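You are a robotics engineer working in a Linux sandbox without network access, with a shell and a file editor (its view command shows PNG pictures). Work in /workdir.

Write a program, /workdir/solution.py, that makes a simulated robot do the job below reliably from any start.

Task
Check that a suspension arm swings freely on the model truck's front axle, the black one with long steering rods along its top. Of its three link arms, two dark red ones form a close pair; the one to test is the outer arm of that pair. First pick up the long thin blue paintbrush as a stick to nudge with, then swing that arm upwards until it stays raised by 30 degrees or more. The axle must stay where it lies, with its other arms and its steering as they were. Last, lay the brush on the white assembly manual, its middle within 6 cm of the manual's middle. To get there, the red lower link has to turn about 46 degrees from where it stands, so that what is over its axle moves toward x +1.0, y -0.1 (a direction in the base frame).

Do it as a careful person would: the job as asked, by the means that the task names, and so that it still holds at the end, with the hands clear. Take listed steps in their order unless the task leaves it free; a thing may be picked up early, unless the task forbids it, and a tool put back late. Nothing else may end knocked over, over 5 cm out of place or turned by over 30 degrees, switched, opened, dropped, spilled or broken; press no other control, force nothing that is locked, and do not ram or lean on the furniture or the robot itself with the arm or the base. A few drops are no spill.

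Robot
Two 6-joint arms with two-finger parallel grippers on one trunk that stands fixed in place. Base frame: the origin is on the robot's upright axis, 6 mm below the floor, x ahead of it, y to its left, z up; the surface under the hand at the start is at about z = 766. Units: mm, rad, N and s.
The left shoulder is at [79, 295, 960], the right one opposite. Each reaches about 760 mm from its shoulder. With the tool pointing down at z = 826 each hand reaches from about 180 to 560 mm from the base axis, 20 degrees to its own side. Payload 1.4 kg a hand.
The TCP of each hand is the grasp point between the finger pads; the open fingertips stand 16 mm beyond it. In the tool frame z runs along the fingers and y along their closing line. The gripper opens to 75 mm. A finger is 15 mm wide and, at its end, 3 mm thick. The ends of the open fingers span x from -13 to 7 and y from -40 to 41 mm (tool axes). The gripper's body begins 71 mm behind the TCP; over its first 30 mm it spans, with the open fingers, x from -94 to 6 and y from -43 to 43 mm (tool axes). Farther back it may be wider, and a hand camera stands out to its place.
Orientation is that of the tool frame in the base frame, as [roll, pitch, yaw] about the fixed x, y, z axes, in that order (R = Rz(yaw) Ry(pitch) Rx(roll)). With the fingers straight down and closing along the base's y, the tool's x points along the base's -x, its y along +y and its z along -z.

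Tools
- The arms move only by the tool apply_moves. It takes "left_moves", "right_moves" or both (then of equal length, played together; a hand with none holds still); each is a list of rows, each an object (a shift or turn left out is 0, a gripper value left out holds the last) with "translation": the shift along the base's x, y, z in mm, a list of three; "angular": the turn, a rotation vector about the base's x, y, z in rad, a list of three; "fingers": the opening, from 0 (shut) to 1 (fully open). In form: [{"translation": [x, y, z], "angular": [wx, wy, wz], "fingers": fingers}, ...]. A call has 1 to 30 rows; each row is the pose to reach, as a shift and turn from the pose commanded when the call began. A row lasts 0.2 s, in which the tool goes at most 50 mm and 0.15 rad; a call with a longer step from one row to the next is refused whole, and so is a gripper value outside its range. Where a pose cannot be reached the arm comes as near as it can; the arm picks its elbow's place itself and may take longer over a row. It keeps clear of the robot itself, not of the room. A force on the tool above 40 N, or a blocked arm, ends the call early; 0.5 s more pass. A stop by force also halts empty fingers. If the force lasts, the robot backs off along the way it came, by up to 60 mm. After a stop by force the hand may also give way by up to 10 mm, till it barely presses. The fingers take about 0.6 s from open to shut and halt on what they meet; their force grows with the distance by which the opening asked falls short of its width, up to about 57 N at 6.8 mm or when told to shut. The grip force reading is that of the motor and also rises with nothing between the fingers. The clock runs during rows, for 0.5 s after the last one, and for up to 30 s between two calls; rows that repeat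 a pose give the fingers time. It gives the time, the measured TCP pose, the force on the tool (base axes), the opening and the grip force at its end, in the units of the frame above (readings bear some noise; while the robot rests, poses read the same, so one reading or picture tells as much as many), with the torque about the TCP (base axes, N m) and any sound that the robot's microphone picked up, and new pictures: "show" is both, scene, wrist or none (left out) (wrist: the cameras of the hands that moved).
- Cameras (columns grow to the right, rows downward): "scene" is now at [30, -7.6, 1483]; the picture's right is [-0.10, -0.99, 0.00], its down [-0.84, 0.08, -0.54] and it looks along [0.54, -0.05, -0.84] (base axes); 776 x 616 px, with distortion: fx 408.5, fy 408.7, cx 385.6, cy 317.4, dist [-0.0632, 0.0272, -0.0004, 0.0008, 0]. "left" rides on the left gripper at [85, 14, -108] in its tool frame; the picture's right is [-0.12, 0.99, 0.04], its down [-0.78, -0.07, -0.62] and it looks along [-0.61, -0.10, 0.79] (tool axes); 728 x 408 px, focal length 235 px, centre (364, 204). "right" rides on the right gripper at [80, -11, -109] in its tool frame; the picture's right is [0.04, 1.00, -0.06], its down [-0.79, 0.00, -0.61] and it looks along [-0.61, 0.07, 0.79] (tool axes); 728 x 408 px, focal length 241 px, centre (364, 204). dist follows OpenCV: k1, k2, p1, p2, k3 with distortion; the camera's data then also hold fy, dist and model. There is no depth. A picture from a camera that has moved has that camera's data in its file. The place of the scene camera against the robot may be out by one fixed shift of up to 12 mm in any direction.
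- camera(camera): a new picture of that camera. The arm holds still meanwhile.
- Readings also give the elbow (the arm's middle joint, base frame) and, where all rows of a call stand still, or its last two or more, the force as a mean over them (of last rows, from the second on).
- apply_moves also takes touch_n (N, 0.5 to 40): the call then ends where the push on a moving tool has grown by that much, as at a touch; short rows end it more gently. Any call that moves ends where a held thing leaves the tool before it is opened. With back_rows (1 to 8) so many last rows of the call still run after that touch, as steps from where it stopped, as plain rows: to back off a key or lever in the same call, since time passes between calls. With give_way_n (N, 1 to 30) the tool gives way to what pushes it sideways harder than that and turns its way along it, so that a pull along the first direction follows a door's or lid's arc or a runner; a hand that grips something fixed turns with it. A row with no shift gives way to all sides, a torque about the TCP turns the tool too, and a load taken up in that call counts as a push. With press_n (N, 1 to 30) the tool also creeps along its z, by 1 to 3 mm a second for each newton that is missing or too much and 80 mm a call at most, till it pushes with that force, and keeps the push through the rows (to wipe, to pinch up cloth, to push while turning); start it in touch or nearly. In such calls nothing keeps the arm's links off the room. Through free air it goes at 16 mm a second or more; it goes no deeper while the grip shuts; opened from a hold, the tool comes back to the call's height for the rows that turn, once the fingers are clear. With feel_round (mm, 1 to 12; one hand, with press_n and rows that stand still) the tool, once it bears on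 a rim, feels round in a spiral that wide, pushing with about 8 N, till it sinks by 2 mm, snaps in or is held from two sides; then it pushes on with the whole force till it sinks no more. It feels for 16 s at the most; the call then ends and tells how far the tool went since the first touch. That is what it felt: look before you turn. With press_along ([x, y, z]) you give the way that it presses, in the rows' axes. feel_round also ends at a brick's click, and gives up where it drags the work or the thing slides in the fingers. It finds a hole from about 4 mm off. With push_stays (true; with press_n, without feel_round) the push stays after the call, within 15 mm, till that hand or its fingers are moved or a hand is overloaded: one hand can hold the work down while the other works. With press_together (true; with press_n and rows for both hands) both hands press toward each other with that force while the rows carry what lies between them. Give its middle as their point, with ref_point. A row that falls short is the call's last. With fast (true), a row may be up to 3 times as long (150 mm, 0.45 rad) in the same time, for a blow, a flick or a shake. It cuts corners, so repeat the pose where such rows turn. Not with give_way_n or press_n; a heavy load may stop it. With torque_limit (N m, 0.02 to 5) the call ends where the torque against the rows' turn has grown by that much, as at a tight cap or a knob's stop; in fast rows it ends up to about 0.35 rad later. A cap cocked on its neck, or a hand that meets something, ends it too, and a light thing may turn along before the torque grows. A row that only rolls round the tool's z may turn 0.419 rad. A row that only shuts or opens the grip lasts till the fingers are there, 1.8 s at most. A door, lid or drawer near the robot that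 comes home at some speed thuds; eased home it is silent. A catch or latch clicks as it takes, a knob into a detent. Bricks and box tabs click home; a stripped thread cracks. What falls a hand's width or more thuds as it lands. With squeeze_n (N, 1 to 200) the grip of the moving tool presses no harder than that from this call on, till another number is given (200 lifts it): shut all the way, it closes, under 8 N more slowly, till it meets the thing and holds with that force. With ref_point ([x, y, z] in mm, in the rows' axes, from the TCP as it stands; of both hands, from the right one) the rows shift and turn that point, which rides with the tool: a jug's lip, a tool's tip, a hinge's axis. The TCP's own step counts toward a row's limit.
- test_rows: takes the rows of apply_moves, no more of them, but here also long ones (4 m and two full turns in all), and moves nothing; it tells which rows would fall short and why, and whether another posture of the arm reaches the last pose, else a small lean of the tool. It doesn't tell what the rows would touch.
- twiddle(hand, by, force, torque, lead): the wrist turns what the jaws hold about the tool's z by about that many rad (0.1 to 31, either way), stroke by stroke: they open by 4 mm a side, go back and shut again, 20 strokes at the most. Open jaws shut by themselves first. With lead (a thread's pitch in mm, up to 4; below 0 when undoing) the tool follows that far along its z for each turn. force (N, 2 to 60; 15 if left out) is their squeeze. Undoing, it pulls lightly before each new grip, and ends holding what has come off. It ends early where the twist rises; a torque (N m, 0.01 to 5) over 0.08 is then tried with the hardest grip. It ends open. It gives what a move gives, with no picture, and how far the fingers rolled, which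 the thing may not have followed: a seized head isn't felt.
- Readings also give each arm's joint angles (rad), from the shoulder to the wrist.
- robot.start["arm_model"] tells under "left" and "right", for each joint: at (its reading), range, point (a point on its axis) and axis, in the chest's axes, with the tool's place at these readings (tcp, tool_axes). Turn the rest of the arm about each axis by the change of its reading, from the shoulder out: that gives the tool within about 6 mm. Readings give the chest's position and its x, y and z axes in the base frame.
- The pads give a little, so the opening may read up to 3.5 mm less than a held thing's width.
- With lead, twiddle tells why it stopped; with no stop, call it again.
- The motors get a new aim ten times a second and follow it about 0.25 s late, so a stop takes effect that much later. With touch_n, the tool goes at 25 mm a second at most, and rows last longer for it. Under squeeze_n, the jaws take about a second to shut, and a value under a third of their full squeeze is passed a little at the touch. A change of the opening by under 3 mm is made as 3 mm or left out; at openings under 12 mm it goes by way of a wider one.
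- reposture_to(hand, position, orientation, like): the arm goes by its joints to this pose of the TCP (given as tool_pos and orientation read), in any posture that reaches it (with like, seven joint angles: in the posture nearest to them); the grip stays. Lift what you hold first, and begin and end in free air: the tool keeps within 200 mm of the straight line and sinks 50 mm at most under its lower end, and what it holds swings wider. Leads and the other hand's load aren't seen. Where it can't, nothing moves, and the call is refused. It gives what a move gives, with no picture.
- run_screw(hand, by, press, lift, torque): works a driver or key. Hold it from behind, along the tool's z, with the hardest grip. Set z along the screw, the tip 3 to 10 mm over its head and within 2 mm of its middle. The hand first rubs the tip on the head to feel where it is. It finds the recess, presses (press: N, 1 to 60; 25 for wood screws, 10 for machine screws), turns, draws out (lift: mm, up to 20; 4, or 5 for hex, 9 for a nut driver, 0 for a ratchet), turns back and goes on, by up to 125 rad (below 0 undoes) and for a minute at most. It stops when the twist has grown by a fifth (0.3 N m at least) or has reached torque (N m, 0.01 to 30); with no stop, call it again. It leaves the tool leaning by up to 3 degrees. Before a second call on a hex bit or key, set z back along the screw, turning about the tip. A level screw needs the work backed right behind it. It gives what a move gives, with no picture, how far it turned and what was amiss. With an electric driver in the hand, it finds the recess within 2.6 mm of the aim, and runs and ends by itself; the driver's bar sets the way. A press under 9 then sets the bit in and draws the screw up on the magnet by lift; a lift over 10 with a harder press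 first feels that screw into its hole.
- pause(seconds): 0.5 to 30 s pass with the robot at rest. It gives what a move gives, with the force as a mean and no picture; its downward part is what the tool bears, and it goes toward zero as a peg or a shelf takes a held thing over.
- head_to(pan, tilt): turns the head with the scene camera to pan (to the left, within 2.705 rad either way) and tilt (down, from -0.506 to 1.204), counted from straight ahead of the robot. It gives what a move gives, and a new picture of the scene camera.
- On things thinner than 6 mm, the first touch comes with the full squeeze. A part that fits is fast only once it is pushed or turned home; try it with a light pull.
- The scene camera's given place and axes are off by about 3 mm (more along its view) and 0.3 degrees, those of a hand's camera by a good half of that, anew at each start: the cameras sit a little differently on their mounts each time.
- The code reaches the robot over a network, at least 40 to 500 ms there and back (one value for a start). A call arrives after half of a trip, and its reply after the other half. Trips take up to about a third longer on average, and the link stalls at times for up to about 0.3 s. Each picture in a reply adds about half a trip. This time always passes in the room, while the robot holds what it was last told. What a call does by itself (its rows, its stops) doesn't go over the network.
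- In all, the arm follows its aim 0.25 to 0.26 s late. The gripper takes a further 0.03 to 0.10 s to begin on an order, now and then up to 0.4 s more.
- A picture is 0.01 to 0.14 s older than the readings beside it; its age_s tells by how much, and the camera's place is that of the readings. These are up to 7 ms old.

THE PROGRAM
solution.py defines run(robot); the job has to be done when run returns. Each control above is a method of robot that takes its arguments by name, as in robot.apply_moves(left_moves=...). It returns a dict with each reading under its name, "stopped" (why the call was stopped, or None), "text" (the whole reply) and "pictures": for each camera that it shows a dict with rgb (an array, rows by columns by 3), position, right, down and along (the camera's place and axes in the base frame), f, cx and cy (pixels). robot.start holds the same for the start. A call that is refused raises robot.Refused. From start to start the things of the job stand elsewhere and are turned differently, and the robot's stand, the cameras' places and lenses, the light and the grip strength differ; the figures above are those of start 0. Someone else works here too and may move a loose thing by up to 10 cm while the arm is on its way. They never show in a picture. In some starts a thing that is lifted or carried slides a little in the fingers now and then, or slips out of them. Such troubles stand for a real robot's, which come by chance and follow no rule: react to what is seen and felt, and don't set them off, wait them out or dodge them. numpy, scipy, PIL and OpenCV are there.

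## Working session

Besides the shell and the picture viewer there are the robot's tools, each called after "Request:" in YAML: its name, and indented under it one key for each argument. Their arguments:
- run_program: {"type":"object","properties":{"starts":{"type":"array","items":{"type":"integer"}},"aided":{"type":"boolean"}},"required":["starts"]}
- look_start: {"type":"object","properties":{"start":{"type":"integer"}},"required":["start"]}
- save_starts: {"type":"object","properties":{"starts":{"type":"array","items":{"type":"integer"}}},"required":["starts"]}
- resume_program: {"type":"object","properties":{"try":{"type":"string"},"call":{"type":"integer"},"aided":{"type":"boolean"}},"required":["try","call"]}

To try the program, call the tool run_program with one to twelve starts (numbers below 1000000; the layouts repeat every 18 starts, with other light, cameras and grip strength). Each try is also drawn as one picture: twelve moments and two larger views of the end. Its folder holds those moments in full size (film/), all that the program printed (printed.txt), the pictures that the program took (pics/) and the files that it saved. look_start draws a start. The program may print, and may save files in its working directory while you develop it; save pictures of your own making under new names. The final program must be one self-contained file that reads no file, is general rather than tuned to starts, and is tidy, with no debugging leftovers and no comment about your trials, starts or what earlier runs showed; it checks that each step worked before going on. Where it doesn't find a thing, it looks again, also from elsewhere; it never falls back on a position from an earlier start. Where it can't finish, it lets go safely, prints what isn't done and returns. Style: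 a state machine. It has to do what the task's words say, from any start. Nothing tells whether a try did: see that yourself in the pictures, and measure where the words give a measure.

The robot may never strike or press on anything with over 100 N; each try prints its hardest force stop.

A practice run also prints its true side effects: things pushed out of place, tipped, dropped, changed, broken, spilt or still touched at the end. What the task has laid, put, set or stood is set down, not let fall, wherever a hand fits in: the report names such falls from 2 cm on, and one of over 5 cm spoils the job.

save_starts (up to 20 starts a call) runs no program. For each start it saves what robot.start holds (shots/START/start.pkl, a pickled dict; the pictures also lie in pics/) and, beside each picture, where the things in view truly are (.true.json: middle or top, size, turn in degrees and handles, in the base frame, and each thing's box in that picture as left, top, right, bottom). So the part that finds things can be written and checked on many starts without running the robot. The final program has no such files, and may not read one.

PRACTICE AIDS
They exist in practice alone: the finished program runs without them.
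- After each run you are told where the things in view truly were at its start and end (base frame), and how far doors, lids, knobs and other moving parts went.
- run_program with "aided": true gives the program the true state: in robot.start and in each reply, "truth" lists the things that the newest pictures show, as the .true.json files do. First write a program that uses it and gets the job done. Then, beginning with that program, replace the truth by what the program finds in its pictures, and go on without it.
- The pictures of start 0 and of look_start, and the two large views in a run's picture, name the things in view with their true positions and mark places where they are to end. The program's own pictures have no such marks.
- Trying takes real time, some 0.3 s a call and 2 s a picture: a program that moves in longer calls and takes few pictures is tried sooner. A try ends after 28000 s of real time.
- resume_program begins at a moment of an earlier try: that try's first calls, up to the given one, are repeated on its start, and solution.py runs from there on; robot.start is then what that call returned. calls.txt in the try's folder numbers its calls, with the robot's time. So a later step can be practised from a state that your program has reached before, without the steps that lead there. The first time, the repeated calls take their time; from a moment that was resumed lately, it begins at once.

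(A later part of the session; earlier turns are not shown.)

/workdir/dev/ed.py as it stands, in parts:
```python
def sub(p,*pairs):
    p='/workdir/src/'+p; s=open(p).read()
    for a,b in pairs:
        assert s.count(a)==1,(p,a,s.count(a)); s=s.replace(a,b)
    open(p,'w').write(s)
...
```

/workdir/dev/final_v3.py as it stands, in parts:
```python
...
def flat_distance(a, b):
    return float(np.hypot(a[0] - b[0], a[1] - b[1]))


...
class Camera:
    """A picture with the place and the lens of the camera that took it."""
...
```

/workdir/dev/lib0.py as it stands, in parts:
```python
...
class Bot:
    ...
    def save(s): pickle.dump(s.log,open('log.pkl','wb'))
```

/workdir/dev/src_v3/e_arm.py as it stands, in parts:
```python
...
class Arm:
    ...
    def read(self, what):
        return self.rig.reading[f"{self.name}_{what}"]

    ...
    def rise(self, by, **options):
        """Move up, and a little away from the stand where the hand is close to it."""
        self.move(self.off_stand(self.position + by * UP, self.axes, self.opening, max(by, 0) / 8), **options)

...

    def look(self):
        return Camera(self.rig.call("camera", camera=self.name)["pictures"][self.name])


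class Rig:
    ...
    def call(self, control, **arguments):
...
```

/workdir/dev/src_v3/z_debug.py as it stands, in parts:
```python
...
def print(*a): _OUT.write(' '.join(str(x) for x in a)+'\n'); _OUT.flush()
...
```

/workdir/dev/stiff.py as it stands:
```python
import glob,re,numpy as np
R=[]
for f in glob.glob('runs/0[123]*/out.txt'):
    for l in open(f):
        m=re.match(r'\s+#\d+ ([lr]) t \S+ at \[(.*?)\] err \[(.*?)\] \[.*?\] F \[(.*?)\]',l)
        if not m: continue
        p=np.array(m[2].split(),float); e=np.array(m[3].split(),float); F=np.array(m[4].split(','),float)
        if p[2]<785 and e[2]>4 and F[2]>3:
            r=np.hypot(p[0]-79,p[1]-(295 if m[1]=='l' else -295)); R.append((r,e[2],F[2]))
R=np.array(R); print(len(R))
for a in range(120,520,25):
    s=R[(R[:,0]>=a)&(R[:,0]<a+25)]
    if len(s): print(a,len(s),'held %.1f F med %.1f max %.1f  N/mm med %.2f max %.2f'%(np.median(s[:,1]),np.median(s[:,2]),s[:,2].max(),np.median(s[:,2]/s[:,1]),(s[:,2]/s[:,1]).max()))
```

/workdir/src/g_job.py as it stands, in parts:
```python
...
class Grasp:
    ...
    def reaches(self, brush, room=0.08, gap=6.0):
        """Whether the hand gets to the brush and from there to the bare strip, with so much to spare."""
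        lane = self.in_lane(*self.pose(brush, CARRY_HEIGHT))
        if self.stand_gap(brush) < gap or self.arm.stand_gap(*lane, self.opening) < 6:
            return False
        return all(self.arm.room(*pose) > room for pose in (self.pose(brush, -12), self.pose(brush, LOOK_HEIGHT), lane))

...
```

```bash
cd /workdir && head -45 runs/047_start1044/out.txt | cut -c1-190
```

```text
STATE look_round
   #1 l t 3.6 at [270.9 471.6 978.9] err [ 0.9  1.6 -1.1] [0.5 0.1 0.2] F [-2.6, -2.3, -1.5] w 75.0 0.1 B [238.0, -121.0, 771.0] yaw -77.0 z [766.0, 776.0] L -0.8 [554.0, 259.0, 773.0] 0.1
   #2 r t 7.7 at [ 268.8 -469.1  979.2] err [-1.2  0.9 -0.8] [-0.3  0.3 -0. ] F [2.8, -2.3, 0.5] w 75.0 0.1 B [238.0, -121.0, 771.0] yaw -77.0 z [766.0, 776.0] L -0.8 [554.0, 259.0, 773.0] 0
   #3 pic scene
STATE pick_up left d118 True lean 0 0 op36  brush [ 249.2 -125.8  768.7] -77
   #5 l t 17.6 at [ 243.2 -121.5  844. ] err [-5.2  0.9 -6. ] [0.6 0.8 0.2] F [1.1, -3.5, 1.7] w 36.0 0.0 B [238.0, -121.0, 771.0] yaw -77.0 z [766.0, 776.0] L -0.8 [554.0, 259.0, 773.0] 0.1
   #6 pic left
STATE pick_up right d118 True lean 0 0 op36  brush [ 231.2 -150.9  768.7] -77
   #7 l t 24.1 at [268.3 469.6 982.4] err [-1.7 -0.4  2.4] [ 0.   0.  -0.2] F [4.9, 2.3, 1.9] w 36.0 0.1 B [238.0, -121.0, 771.0] yaw -77.0 z [766.0, 776.0] L -0.8 [554.0, 259.0, 773.0] 0.1
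   #9 r t 30.3 at [ 231.7 -146.4  850. ] err [1.3 1.1 0. ] [ 0.1  0.2 -0.1] F [1.7, -0.8, 1.7] w 36.0 0.1 B [238.0, -121.0, 771.0] yaw -77.0 z [766.0, 776.0] L -0.8 [554.0, 259.0, 773.0] 0.1
   #10 pic right
   #11 r t 32.1 at [ 245.3 -145.2  808.9] err [1.4 0.2 0.9] [-0.   0.1 -0.4] F [-0.7, 0.0, 1.4] w 36.0 0.0 B [238.0, -121.0, 771.0] yaw -77.0 z [766.0, 776.0] L -0.8 [554.0, 259.0, 773.0] 0.
   #12 pic right
   #13 r t 34.2 at [ 243.5 -145.9  781.3] err [-1.5 -0.7  8.4] [0.4 0.5 0.4] F [-1.4, -1.8, 14.9] w 36.0 0.0 B [238.0, -121.0, 771.0] yaw -77.0 z [766.0, 776.0] L -0.8 [554.0, 259.0, 773.0] 
   #14 pic right
   #15 r t 35.6 at [ 243.1 -145.5  781.3] err [-0.4  0.4  8. ] [0.2 0.  0.1] F [0.7, -3.0, 15.0] w 36.0 0.3 B [238.0, -121.0, 771.0] yaw -77.0 z [766.0, 776.0] L -0.8 [554.0, 259.0, 773.0] 0
   #17 r t 38.9 at [ 241.2 -144.6  821.9] err [0.4 0.7 0.8] [ 0.2  0.  -0.1] F [-2.4, 0.1, -2.7] w 7.5 56.9 B [234.0, -120.0, 811.0] yaw -77.0 z [805.0, 817.0] L -0.8 [554.0, 259.0, 773.0] 0
STATE put_down
   #18 r t 42.6 at [281.  144.7 824.7] err [-1.8  2.   3.6] [0.4 0.2 0.3] F [-4.7, -7.4, -0.9] w 7.5 57.4 B [265.0, 162.0, 808.0] yaw -47.0 z [800.0, 816.0] L -0.8 [554.0, 259.0, 773.0] 0.1
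   #19 r t 44.9 at [283.5 143.8 786.3] err [ 0.7  1.1 13.2] [ 0.9  0.1 -0.2] F [1.4, 1.8, 5.9] w 8.1 57.3 B [265.0, 162.0, 771.0] yaw -47.0 z [765.0, 777.0] L -0.8 [554.0, 259.0, 773.0] 0.1
   #20 r t 46.0 at [283.  143.7 787.3] err [-0.5 -0.1  0. ] [ 0.2  0.1 -0.2] F [2.3, 3.8, 0.3] w 8.1 56.8 B [265.0, 162.0, 771.0] yaw -47.0 z [765.0, 777.0] L -0.8 [554.0, 259.0, 773.0] 0.1
   #22 r t 49.3 at [283.6 143.1 845.4] err [-0.3 -1.4 -2.3] [-0.4  0.4  0.1] F [2.6, 3.8, -2.0] w 24.0 0.1 B [265.0, 161.0, 771.0] yaw -47.0 z [765.0, 777.0] L -0.8 [554.0, 259.0, 773.0] 0.1
STATE look_round
   #23 r t 55.4 at [ 270.1 -472.3  979.9] err [ 0.1 -2.3 -0.1] [-0.8 -0.1 -0.1] F [5.8, -3.3, 3.5] w 24.0 0.0 B [265.0, 161.0, 771.0] yaw -47.0 z [765.0, 777.0] L -0.8 [554.0, 259.0, 773.0] 
   #24 pic scene
STATE pick_up left d79 True lean 20 0.0 op36 stick brush [277.  161.5 769.2] -47
   #26 l t 62.6 at [250.4 187.6 855.6] err [-0.3 -1.9  2.1] [-0.5 -0.1  0.3] F [0.1, 0.1, 0.4] w 36.0 0.1 B [265.0, 161.0, 771.0] yaw -47.0 z [765.0, 777.0] L -0.8 [554.0, 259.0, 773.0] 0.1
   #27 pic left
   #28 l t 64.4 at [243.8 178.6 811. ] err [ 1.4  1.9 -0.5] [-0.   0.2 -0.3] F [0.4, 0.0, 1.6] w 36.0 0.1 B [265.0, 161.0, 771.0] yaw -47.0 z [765.0, 777.0] L -0.8 [554.0, 259.0, 773.0] 0.1
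   #29 pic left
   #30 l t 66.5 at [238.3 175.4 779.4] err [-0.6  0.2  0.7] [ 0.3  0.  -0.5] F [-0.1, 0.5, 2.8] w 36.0 0.0 B [265.0, 161.0, 771.0] yaw -47.0 z [765.0, 777.0] L -0.8 [554.0, 259.0, 773.0] 0.1
   #31 l t 67.7 at [238.6 176.6 778.7] err [-0.3  1.4  6. ] [0.3 0.  0.1] F [-2.9, -0.3, 6.5] w 36.0 0.1 B [265.0, 161.0, 771.0] yaw -47.0 z [765.0, 777.0] L -0.8 [554.0, 259.0, 773.0] 0.1
   #32 l t 69.0 at [238.5 175.8 778.2] err [-0.4  0.6 11.5] [ 0.6  0.1 -0.3] F [-0.2, 0.1, 9.4] w 36.0 0.1 B [265.0, 161.0, 771.0] yaw -47.0 z [765.0, 777.0] L -0.8 [554.0, 259.0, 773.0] 0.1
   #33 pic left
   #34 l t 70.5 at [238.5 175.9 778.5] err [0.  0.1 8.3] [ 0.   0.  -0.2] F [1.2, -1.8, 7.0] w 36.0 0.0 B [265.0, 161.0, 771.0] yaw -47.0 z [765.0, 777.0] L -0.8 [554.0, 259.0, 773.0] 0.1
   #36 l t 74.0 at [244.5 177.9 817.3] err [ 0.2  0.5 -0.6] [ 0.1 -0.1  0. ] F [-0.6, -0.1, -1.8] w 5.4 57.3 B [271.0, 163.0, 809.0] yaw -49.0 z [803.0, 814.0] L -0.8 [554.0, 259.0, 773.0] 0
STATE raise_link
   #37 pic left
   #39 l t 83.8 at [576.5 263.1 898.3] err [0.9 1.4 2. ] [ 0.4 -0.7  0.3] F [-7.5, 0.4, -0.7] w 5.4 56.6 B [574.0, 298.0, 898.0] yaw 95.0 z [838.0, 957.0] L -0.8 [554.0, 259.0, 773.0] 0.1
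   #40 l t 84.9 at [575.5 262.5 895.6] err [-0.1  0.8 -0.7] [ 0.   0.3 -0. ] F [-5.8, 0.3, -2.4] w 5.4 57.0 B [574.0, 297.0, 895.0] yaw 94.0 z [836.0, 954.0] L -0.8 [554.0, 259.0, 773.0] 0.1
   #41 pic left
survey tip [ 27.7 -58.7  78.5] slope 25 raised 0.0 out 80.7 TRUE tip [ 32.5 -55.5  71.5] slope 31 raised 0.0
   #42 l t 88.1 at [507.2 292.4 885.5] err [ 1.4 -1.8 -1.5] [-0.2  0.1 -0.1] F [-0.3, 0.0, 1.3] w 5.4 56.8 B [506.0, 327.0, 899.0] yaw 88.0 z [812.0, 985.0] L -0.8 [554.0, 259.0, 773.0] 0.1
   #43 pic left
observe tip [-53.2 -16.3  53.8] slope 43 raised 0.0 out 80.0 TRUE tip [-49.8 -10.7  48. ] slope 49 raised 0.0
```

```bash
cd /workdir && cat > solution.py <<'E'
def run(robot):
    def show(r):
        B=[t for t in r.get('truth',[]) if t['name']=='grease brush']
        print(r['t'],*[r['right_'+k] for k in('tool_pos','orientation','contact_force','ft_torque','grip_width','grip_force')],r.get('stopped'),B and (B[0]['centre'],B[0]['yaw'],B[0]['foot_top_z']))
    show(robot.start); show(robot.camera(camera='right'))
    show(robot.apply_moves(right_moves=[{'fingers':0.0}]*4,squeeze_n=200.0,show='both'))
E
python - <<'E'
from PIL import Image
import numpy as np
ims=[np.asarray(Image.open(f'/workdir/runs/046_start1044/pics/{n}_right.png').convert('RGB')) for n in('016','018')]
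Image.fromarray((255*(np.hstack(ims)/255)**0.6).astype('uint8')).save('/tmp/v.png')
E
```

```text
(no output)
```

Request:
resume_program:
  try: "046_start1044"
  call: 15
  aided: true

```text
start 1044: the program crashed; ended at 36 s after 1 calls; force stops 0; side effects: none; picture: runs/048_start1044/film.png
truly, at the start (base frame, mm): grease brush middle [238.0, -121.0, 771.0], turned -77.0 degrees; red lower link middle [504.0, 266.0, 774.0], turned to -0.8 degrees (shut 0.0, open 53.0); assembly manual middle [487.0, -194.0, 769.0], turned -97.0 degrees; link bracket middle [495.0, -40.0, 771.0], turned 5.0 degrees; manual page middle [487.0, -194.0, 772.0], its own corners [[362.0, -71.0, 773.0], [336.0, -284.0, 772.0], [612.0, -318.0, 772.0], [638.0, -104.0, 773.0]], 100% lying open; loop strap length middle [557.0, 2.0, 823.0], turned to -0.0 degrees (shut 0.0, open 75.0); loop strap length middle [555.0, 8.0, 818.0], turned to -0.0 degrees (shut 0.0, open 75.0); loop strap length middle [553.0, 11.0, 809.0], turned to -0.1 degrees (shut 0.0, open 75.0); loop strap length middle [552.0, 11.0, 798.0], turned to -0.1 degrees (shut 0.0, open 75.0); loop strap length middle [551.0, 11.0, 786.0], turned to -0.0 degrees (shut 0.0, open 75.0); servo lead middle [520.0, 64.0, 771.0]; hook strap middle [605.0, -24.0, 845.0], turned to -0.0 degrees (shut 0.0, open 75.0); hook strap length middle [599.0, -21.0, 829.0], turned to -0.0 degrees (shut 0.0, open 75.0); hook strap length middle [592.0, -18.0, 812.0], turned to -0.0 degrees (shut 0.0, open 75.0); hook strap length middle [587.0, -16.0, 799.0], turned to -0.0 degrees (shut 0.0, open 75.0); front lower link middle [503.0, 204.0, 781.0], turned to -0.6 degrees (shut 0.0, open 45.0)
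truly, at the end (base frame, mm): grease brush middle [238.0, -121.0, 771.0], turned -77.0 degrees; red lower link middle [504.0, 266.0, 774.0], turned to -0.8 degrees (shut 0.0, open 53.0); assembly manual middle [487.0, -194.0, 769.0], turned -97.0 degrees; manual page middle [487.0, -194.0, 772.0], its own corners [[362.0, -71.0, 773.0], [336.0, -284.0, 772.0], [612.0, -318.0, 772.0], [638.0, -104.0, 773.0]], 100% lying open; link bracket middle [495.0, -40.0, 771.0], turned 5.0 degrees; loop strap length middle [551.0, 11.0, 786.0], turned to -0.0 degrees (shut 0.0, open 75.0); servo lead middle [520.0, 64.0, 771.0]; loop strap length middle [553.0, 11.0, 809.0], turned to -0.1 degrees (shut 0.0, open 75.0); loop strap length middle [555.0, 8.0, 818.0], turned to -0.0 degrees (shut 0.0, open 75.0); battery tray middle [565.0, 21.0, 789.0], turned -125.0 degrees; hook strap length middle [592.0, -18.0, 812.0], turned to -0.0 degrees (shut 0.0, open 75.0); red upper link middle [505.0, 241.0, 784.0], turned to -0.6 degrees (shut 0.0, open 55.0); hook strap length middle [599.0, -21.0, 829.0], turned to -0.0 degrees (shut 0.0, open 75.0); hook strap middle [605.0, -24.0, 845.0], turned to -0.0 degrees (shut 0.0, open 75.0); right steering knuckle middle [576.0, 303.0, 787.0], turned to 0.0 degrees (shut 0.0, open 32.0); tool case middle [608.0, 431.0, 776.0], turned -99.0 degrees
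truly, parts that move: red lower link turns from 0 (shut) to 53 (open) degrees: -0.8 at the start, -0.8 to -0.8 on the way, -0.8 at the end; loop strap length turns from 0 (shut) to 75 (open) degrees: -0 at the start, -0 to -0 on the way, -0 at the end; loop strap length turns from 0 (shut) to 75 (open) degrees: -0 at the start, -0 to -0 on the way, -0 at the end; loop strap length turns from 0 (shut) to 75 (open) degrees: -0.1 at the start, -0.1 to -0.1 on the way, -0.1 at the end; loop strap length turns from 0 (shut) to 75 (open) degrees: -0.1 at the start, -0.1 to -0.1 on the way, -0.1 at the end; loop strap length turns from 0 (shut) to 75 (open) degrees: -0 at the start, -0 to -0 on the way, -0 at the end; hook strap turns from 0 (shut) to 75 (open) degrees: -0 at the start, -0 to -0 on the way, -0 at the end; hook strap length turns from 0 (shut) to 75 (open) degrees: -0 at the start, -0 to -0 on the way, -0 at the end
35.5 [243.3, -145.5, 781.4] [-3.134, -0.014, 1.731] [-0.8, -2.3, 14.7] [-0.05, 0.34, 0.04] 36.0 0.1 None ([238.0, -121.0, 771.0], -77.0, [766.0, 776.0])
Traceback (most recent call last):
  File "solution.py", line 5, in run
    show(robot.start); show(robot.camera(camera='right'))
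                       ~~~~^^^^^^^^^^^^^^^^^^^^^^^^^^^^^^
  File "solution.py", line 4, in show
    print(r['t'],*[r['right_'+k] for k in('tool_pos','orientation','contact_force','ft_torque','grip_width','grip_force')],r.get('stopped'),B and (B[0]['centre'],B[0]['yaw'],B[0]['foot_top_z']))
          ~^^^^^
KeyError: 't'
```

View /tmp/v.png

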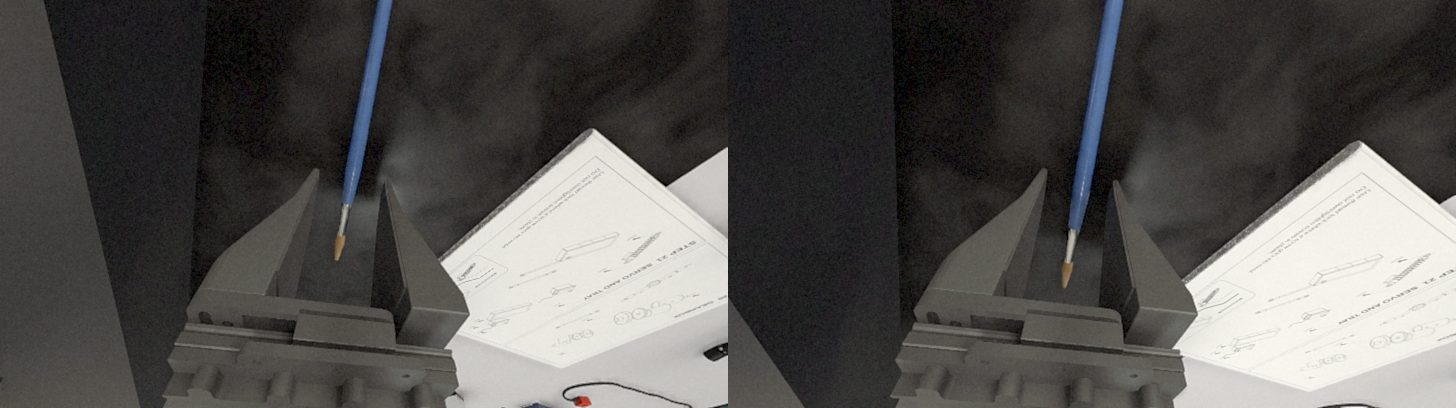

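```bash
cd /workdir && sed -i "s/; show(robot.camera(camera='right'))//" solution.py && cp solution.py dev/probe.py
```

```text
(no output)
```

Request:
resume_program:
  try: "046_start1044"
  call: 16
  aided: true

```text
start 1044: the program ran to its end; ended at 39 s after 1 calls; force stops 1, the hardest at 40 N; side effects: grease brush is still touched; picture: runs/049_start1044/film.png
truly, at the start (base frame, mm): grease brush middle [238.0, -121.0, 771.0], turned -77.0 degrees; red lower link middle [504.0, 266.0, 774.0], turned to -0.8 degrees (shut 0.0, open 53.0); assembly manual middle [487.0, -194.0, 769.0], turned -97.0 degrees; link bracket middle [495.0, -40.0, 771.0], turned 5.0 degrees; manual page middle [487.0, -194.0, 772.0], its own corners [[362.0, -71.0, 773.0], [336.0, -284.0, 772.0], [612.0, -318.0, 772.0], [638.0, -104.0, 773.0]], 100% lying open; loop strap length middle [557.0, 2.0, 823.0], turned to -0.0 degrees (shut 0.0, open 75.0); loop strap length middle [555.0, 8.0, 818.0], turned to -0.0 degrees (shut 0.0, open 75.0); loop strap length middle [553.0, 11.0, 809.0], turned to -0.1 degrees (shut 0.0, open 75.0); loop strap length middle [552.0, 11.0, 798.0], turned to -0.1 degrees (shut 0.0, open 75.0); loop strap length middle [551.0, 11.0, 786.0], turned to -0.0 degrees (shut 0.0, open 75.0); servo lead middle [520.0, 64.0, 771.0]; hook strap middle [605.0, -24.0, 845.0], turned to -0.0 degrees (shut 0.0, open 75.0); hook strap length middle [599.0, -21.0, 829.0], turned to -0.0 degrees (shut 0.0, open 75.0); hook strap length middle [592.0, -18.0, 812.0], turned to -0.0 degrees (shut 0.0, open 75.0); hook strap length middle [587.0, -16.0, 799.0], turned to -0.0 degrees (shut 0.0, open 75.0); front lower link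 middle [503.0, 204.0, 781.0], turned to -0.6 degrees (shut 0.0, open 45.0)
truly, at the end (base frame, mm): grease brush middle [232.0, -122.0, 771.0], turned -78.0 degrees; red lower link middle [504.0, 266.0, 774.0], turned to -0.8 degrees (shut 0.0, open 53.0); assembly manual middle [487.0, -194.0, 769.0], turned -97.0 degrees; manual page middle [487.0, -194.0, 772.0], its own corners [[362.0, -71.0, 773.0], [336.0, -284.0, 772.0], [612.0, -318.0, 772.0], [638.0, -104.0, 773.0]], 100% lying open; link bracket middle [495.0, -40.0, 771.0], turned 5.0 degrees; loop strap length middle [551.0, 11.0, 786.0], turned to -0.0 degrees (shut 0.0, open 75.0); servo lead middle [520.0, 64.0, 771.0]; loop strap length middle [553.0, 11.0, 809.0], turned to -0.1 degrees (shut 0.0, open 75.0); loop strap length middle [555.0, 8.0, 818.0], turned to -0.0 degrees (shut 0.0, open 75.0); red upper link middle [505.0, 241.0, 784.0], turned to -0.6 degrees (shut 0.0, open 55.0); battery tray middle [565.0, 21.0, 789.0], turned -125.0 degrees; hook strap length middle [592.0, -18.0, 812.0], turned to -0.0 degrees (shut 0.0, open 75.0); hook strap length middle [599.0, -21.0, 829.0], turned to -0.0 degrees (shut 0.0, open 75.0); right front stub shaft middle [577.0, 320.0, 783.0], turned to 0.0 degrees (shut 0.0, open 360.0); hook strap middle [605.0, -24.0, 845.0], turned to -0.0 degrees (shut 0.0, open 75.0); right steering knuckle middle [576.0, 303.0, 787.0], turned to 0.0 degrees (shut 0.0, open 32.0)
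truly, parts that move: red lower link turns from 0 (shut) to 53 (open) degrees: -0.8 at the start, -0.8 to -0.8 on the way, -0.8 at the end; loop strap length turns from 0 (shut) to 75 (open) degrees: -0 at the start, -0 to -0 on the way, -0 at the end; loop strap length turns from 0 (shut) to 75 (open) degrees: -0 at the start, -0 to -0 on the way, -0 at the end; loop strap length turns from 0 (shut) to 75 (open) degrees: -0.1 at the start, -0.1 to -0.1 on the way, -0.1 at the end; loop strap length turns from 0 (shut) to 75 (open) degrees: -0.1 at the start, -0.1 to -0.1 on the way, -0.1 at the end; loop strap length turns from 0 (shut) to 75 (open) degrees: -0 at the start, -0 to -0 on the way, -0 at the end; hook strap turns from 0 (shut) to 75 (open) degrees: -0 at the start, -0 to -0 on the way, -0 at the end; hook strap length turns from 0 (shut) to 75 (open) degrees: -0 at the start, -0 to -0 on the way, -0 at the end
36.9 [238.4, -145.6, 781.7] [-3.114, -0.023, 1.728] [1.4, 0.0, -0.3] [-0.02, 0.06, -0.02] 7.5 57.5 stopped in row 3 (right hand): the force on the tool passed its limit at 40 N (the readings are from after the stop); the commanded pose is now the measured one ([232.0, -122.0, 771.0], -78.0, [765.0, 777.0])
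38.3 [238.6, -145.6, 781.7] [-3.114, -0.023, 1.728] [0.5, -1.0, 0.6] [-0.04, 0.06, -0.01] 7.5 57.3 None ([232.0, -122.0, 771.0], -78.0, [765.0, 777.0])
```

```bash
cd /workdir && cp dev/final_v3.py solution.py && sed -i 's#runs/0\[123\]\*#runs/0[1234]*#' dev/stiff.py && python dev/stiff.py; grep -n "rise(-8\|give" src/*.py | grep -v give_up
```

```text
988
120 2 held 8.6 F med 13.7 max 13.9  N/mm med 1.60 max 1.72
145 2 held 7.9 F med 9.8 max 12.5  N/mm med 1.28 max 1.38
170 54 held 8.6 F med 14.1 max 27.3  N/mm med 1.52 max 2.29
195 37 held 8.5 F med 9.1 max 17.8  N/mm med 1.02 max 1.80
220 117 held 8.3 F med 9.8 max 28.4  N/mm med 1.11 max 2.19
245 103 held 8.5 F med 10.1 max 24.1  N/mm med 1.15 max 2.80
270 37 held 8.8 F med 8.6 max 29.9  N/mm med 0.93 max 2.07
295 162 held 9.6 F med 8.1 max 14.4  N/mm med 0.78 max 1.34
320 66 held 8.6 F med 7.1 max 15.1  N/mm med 0.77 max 1.46
345 190 held 8.4 F med 6.9 max 13.1  N/mm med 0.74 max 1.48
370 107 held 8.5 F med 6.3 max 11.2  N/mm med 0.64 max 0.96
395 41 held 10.5 F med 6.4 max 9.0  N/mm med 0.59 max 0.92
420 36 held 9.1 F med 6.1 max 10.2  N/mm med 0.55 max 0.85
445 18 held 13.0 F med 5.9 max 8.4  N/mm med 0.48 max 0.72
470 13 held 11.5 F med 6.3 max 8.5  N/mm med 0.52 max 0.77
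src/b_brush.py:98:    """The brush as it lies with its axis at height z inside the given ranges, or None."""
src/e_arm.py:193:        give = np.clip((flat_distance(position, self.base) - 170) / 10, 0, 12)         # a folded arm is stiff
src/e_arm.py:194:        for depth in np.arange(give, 67, 6):
src/f_nudge.py:183:        if self.slope > slope + 2.5:           # the soft arm has given way instead of the brush
src/g_job.py:316:                arm.rise(-8, touching=True)
```

```bash
cd /workdir && python - <<'E'
import sys; sys.path.insert(0,'dev')
from ed import sub
if 'def bear_lightly' not in open('src/e_arm.py').read():
    sub('e_arm.py',('''    def look(self):
        return Camera(self.rig.call("camera"''','''    def bear_lightly(self):
        """Keep the fingertips on the table with a few newtons. The arm is the softer the farther it reaches."""
        self.rise(-np.clip(flat_distance(self.position, self.base) / 42, 4, 8), touching=True)

    def look(self):
        return Camera(self.rig.call("camera"'''))
    sub('g_job.py',("arm.rise(-8, touching=True)","arm.bear_lightly()"))
E
bash dev/final.sh && cp solution.py dev/final_v4.py && rm -rf dev/src_v4 && cp -r src dev/src_v4; diff dev/final_v3.py solution.py; md5sum solution.py
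```

```text
used once: []
lines 1442 long []
[]
747a748,751
>     def bear_lightly(self):
>         """Keep the fingertips on the table with a few newtons. The arm is the softer the farther it reaches."""
>         self.rise(-np.clip(flat_distance(self.position, self.base) / 42, 4, 8), touching=True)
> 
1343c1347
<                 arm.rise(-8, touching=True)
---
>                 arm.bear_lightly()
8d49bce9b3b9831322cca867da02b296  solution.py
```

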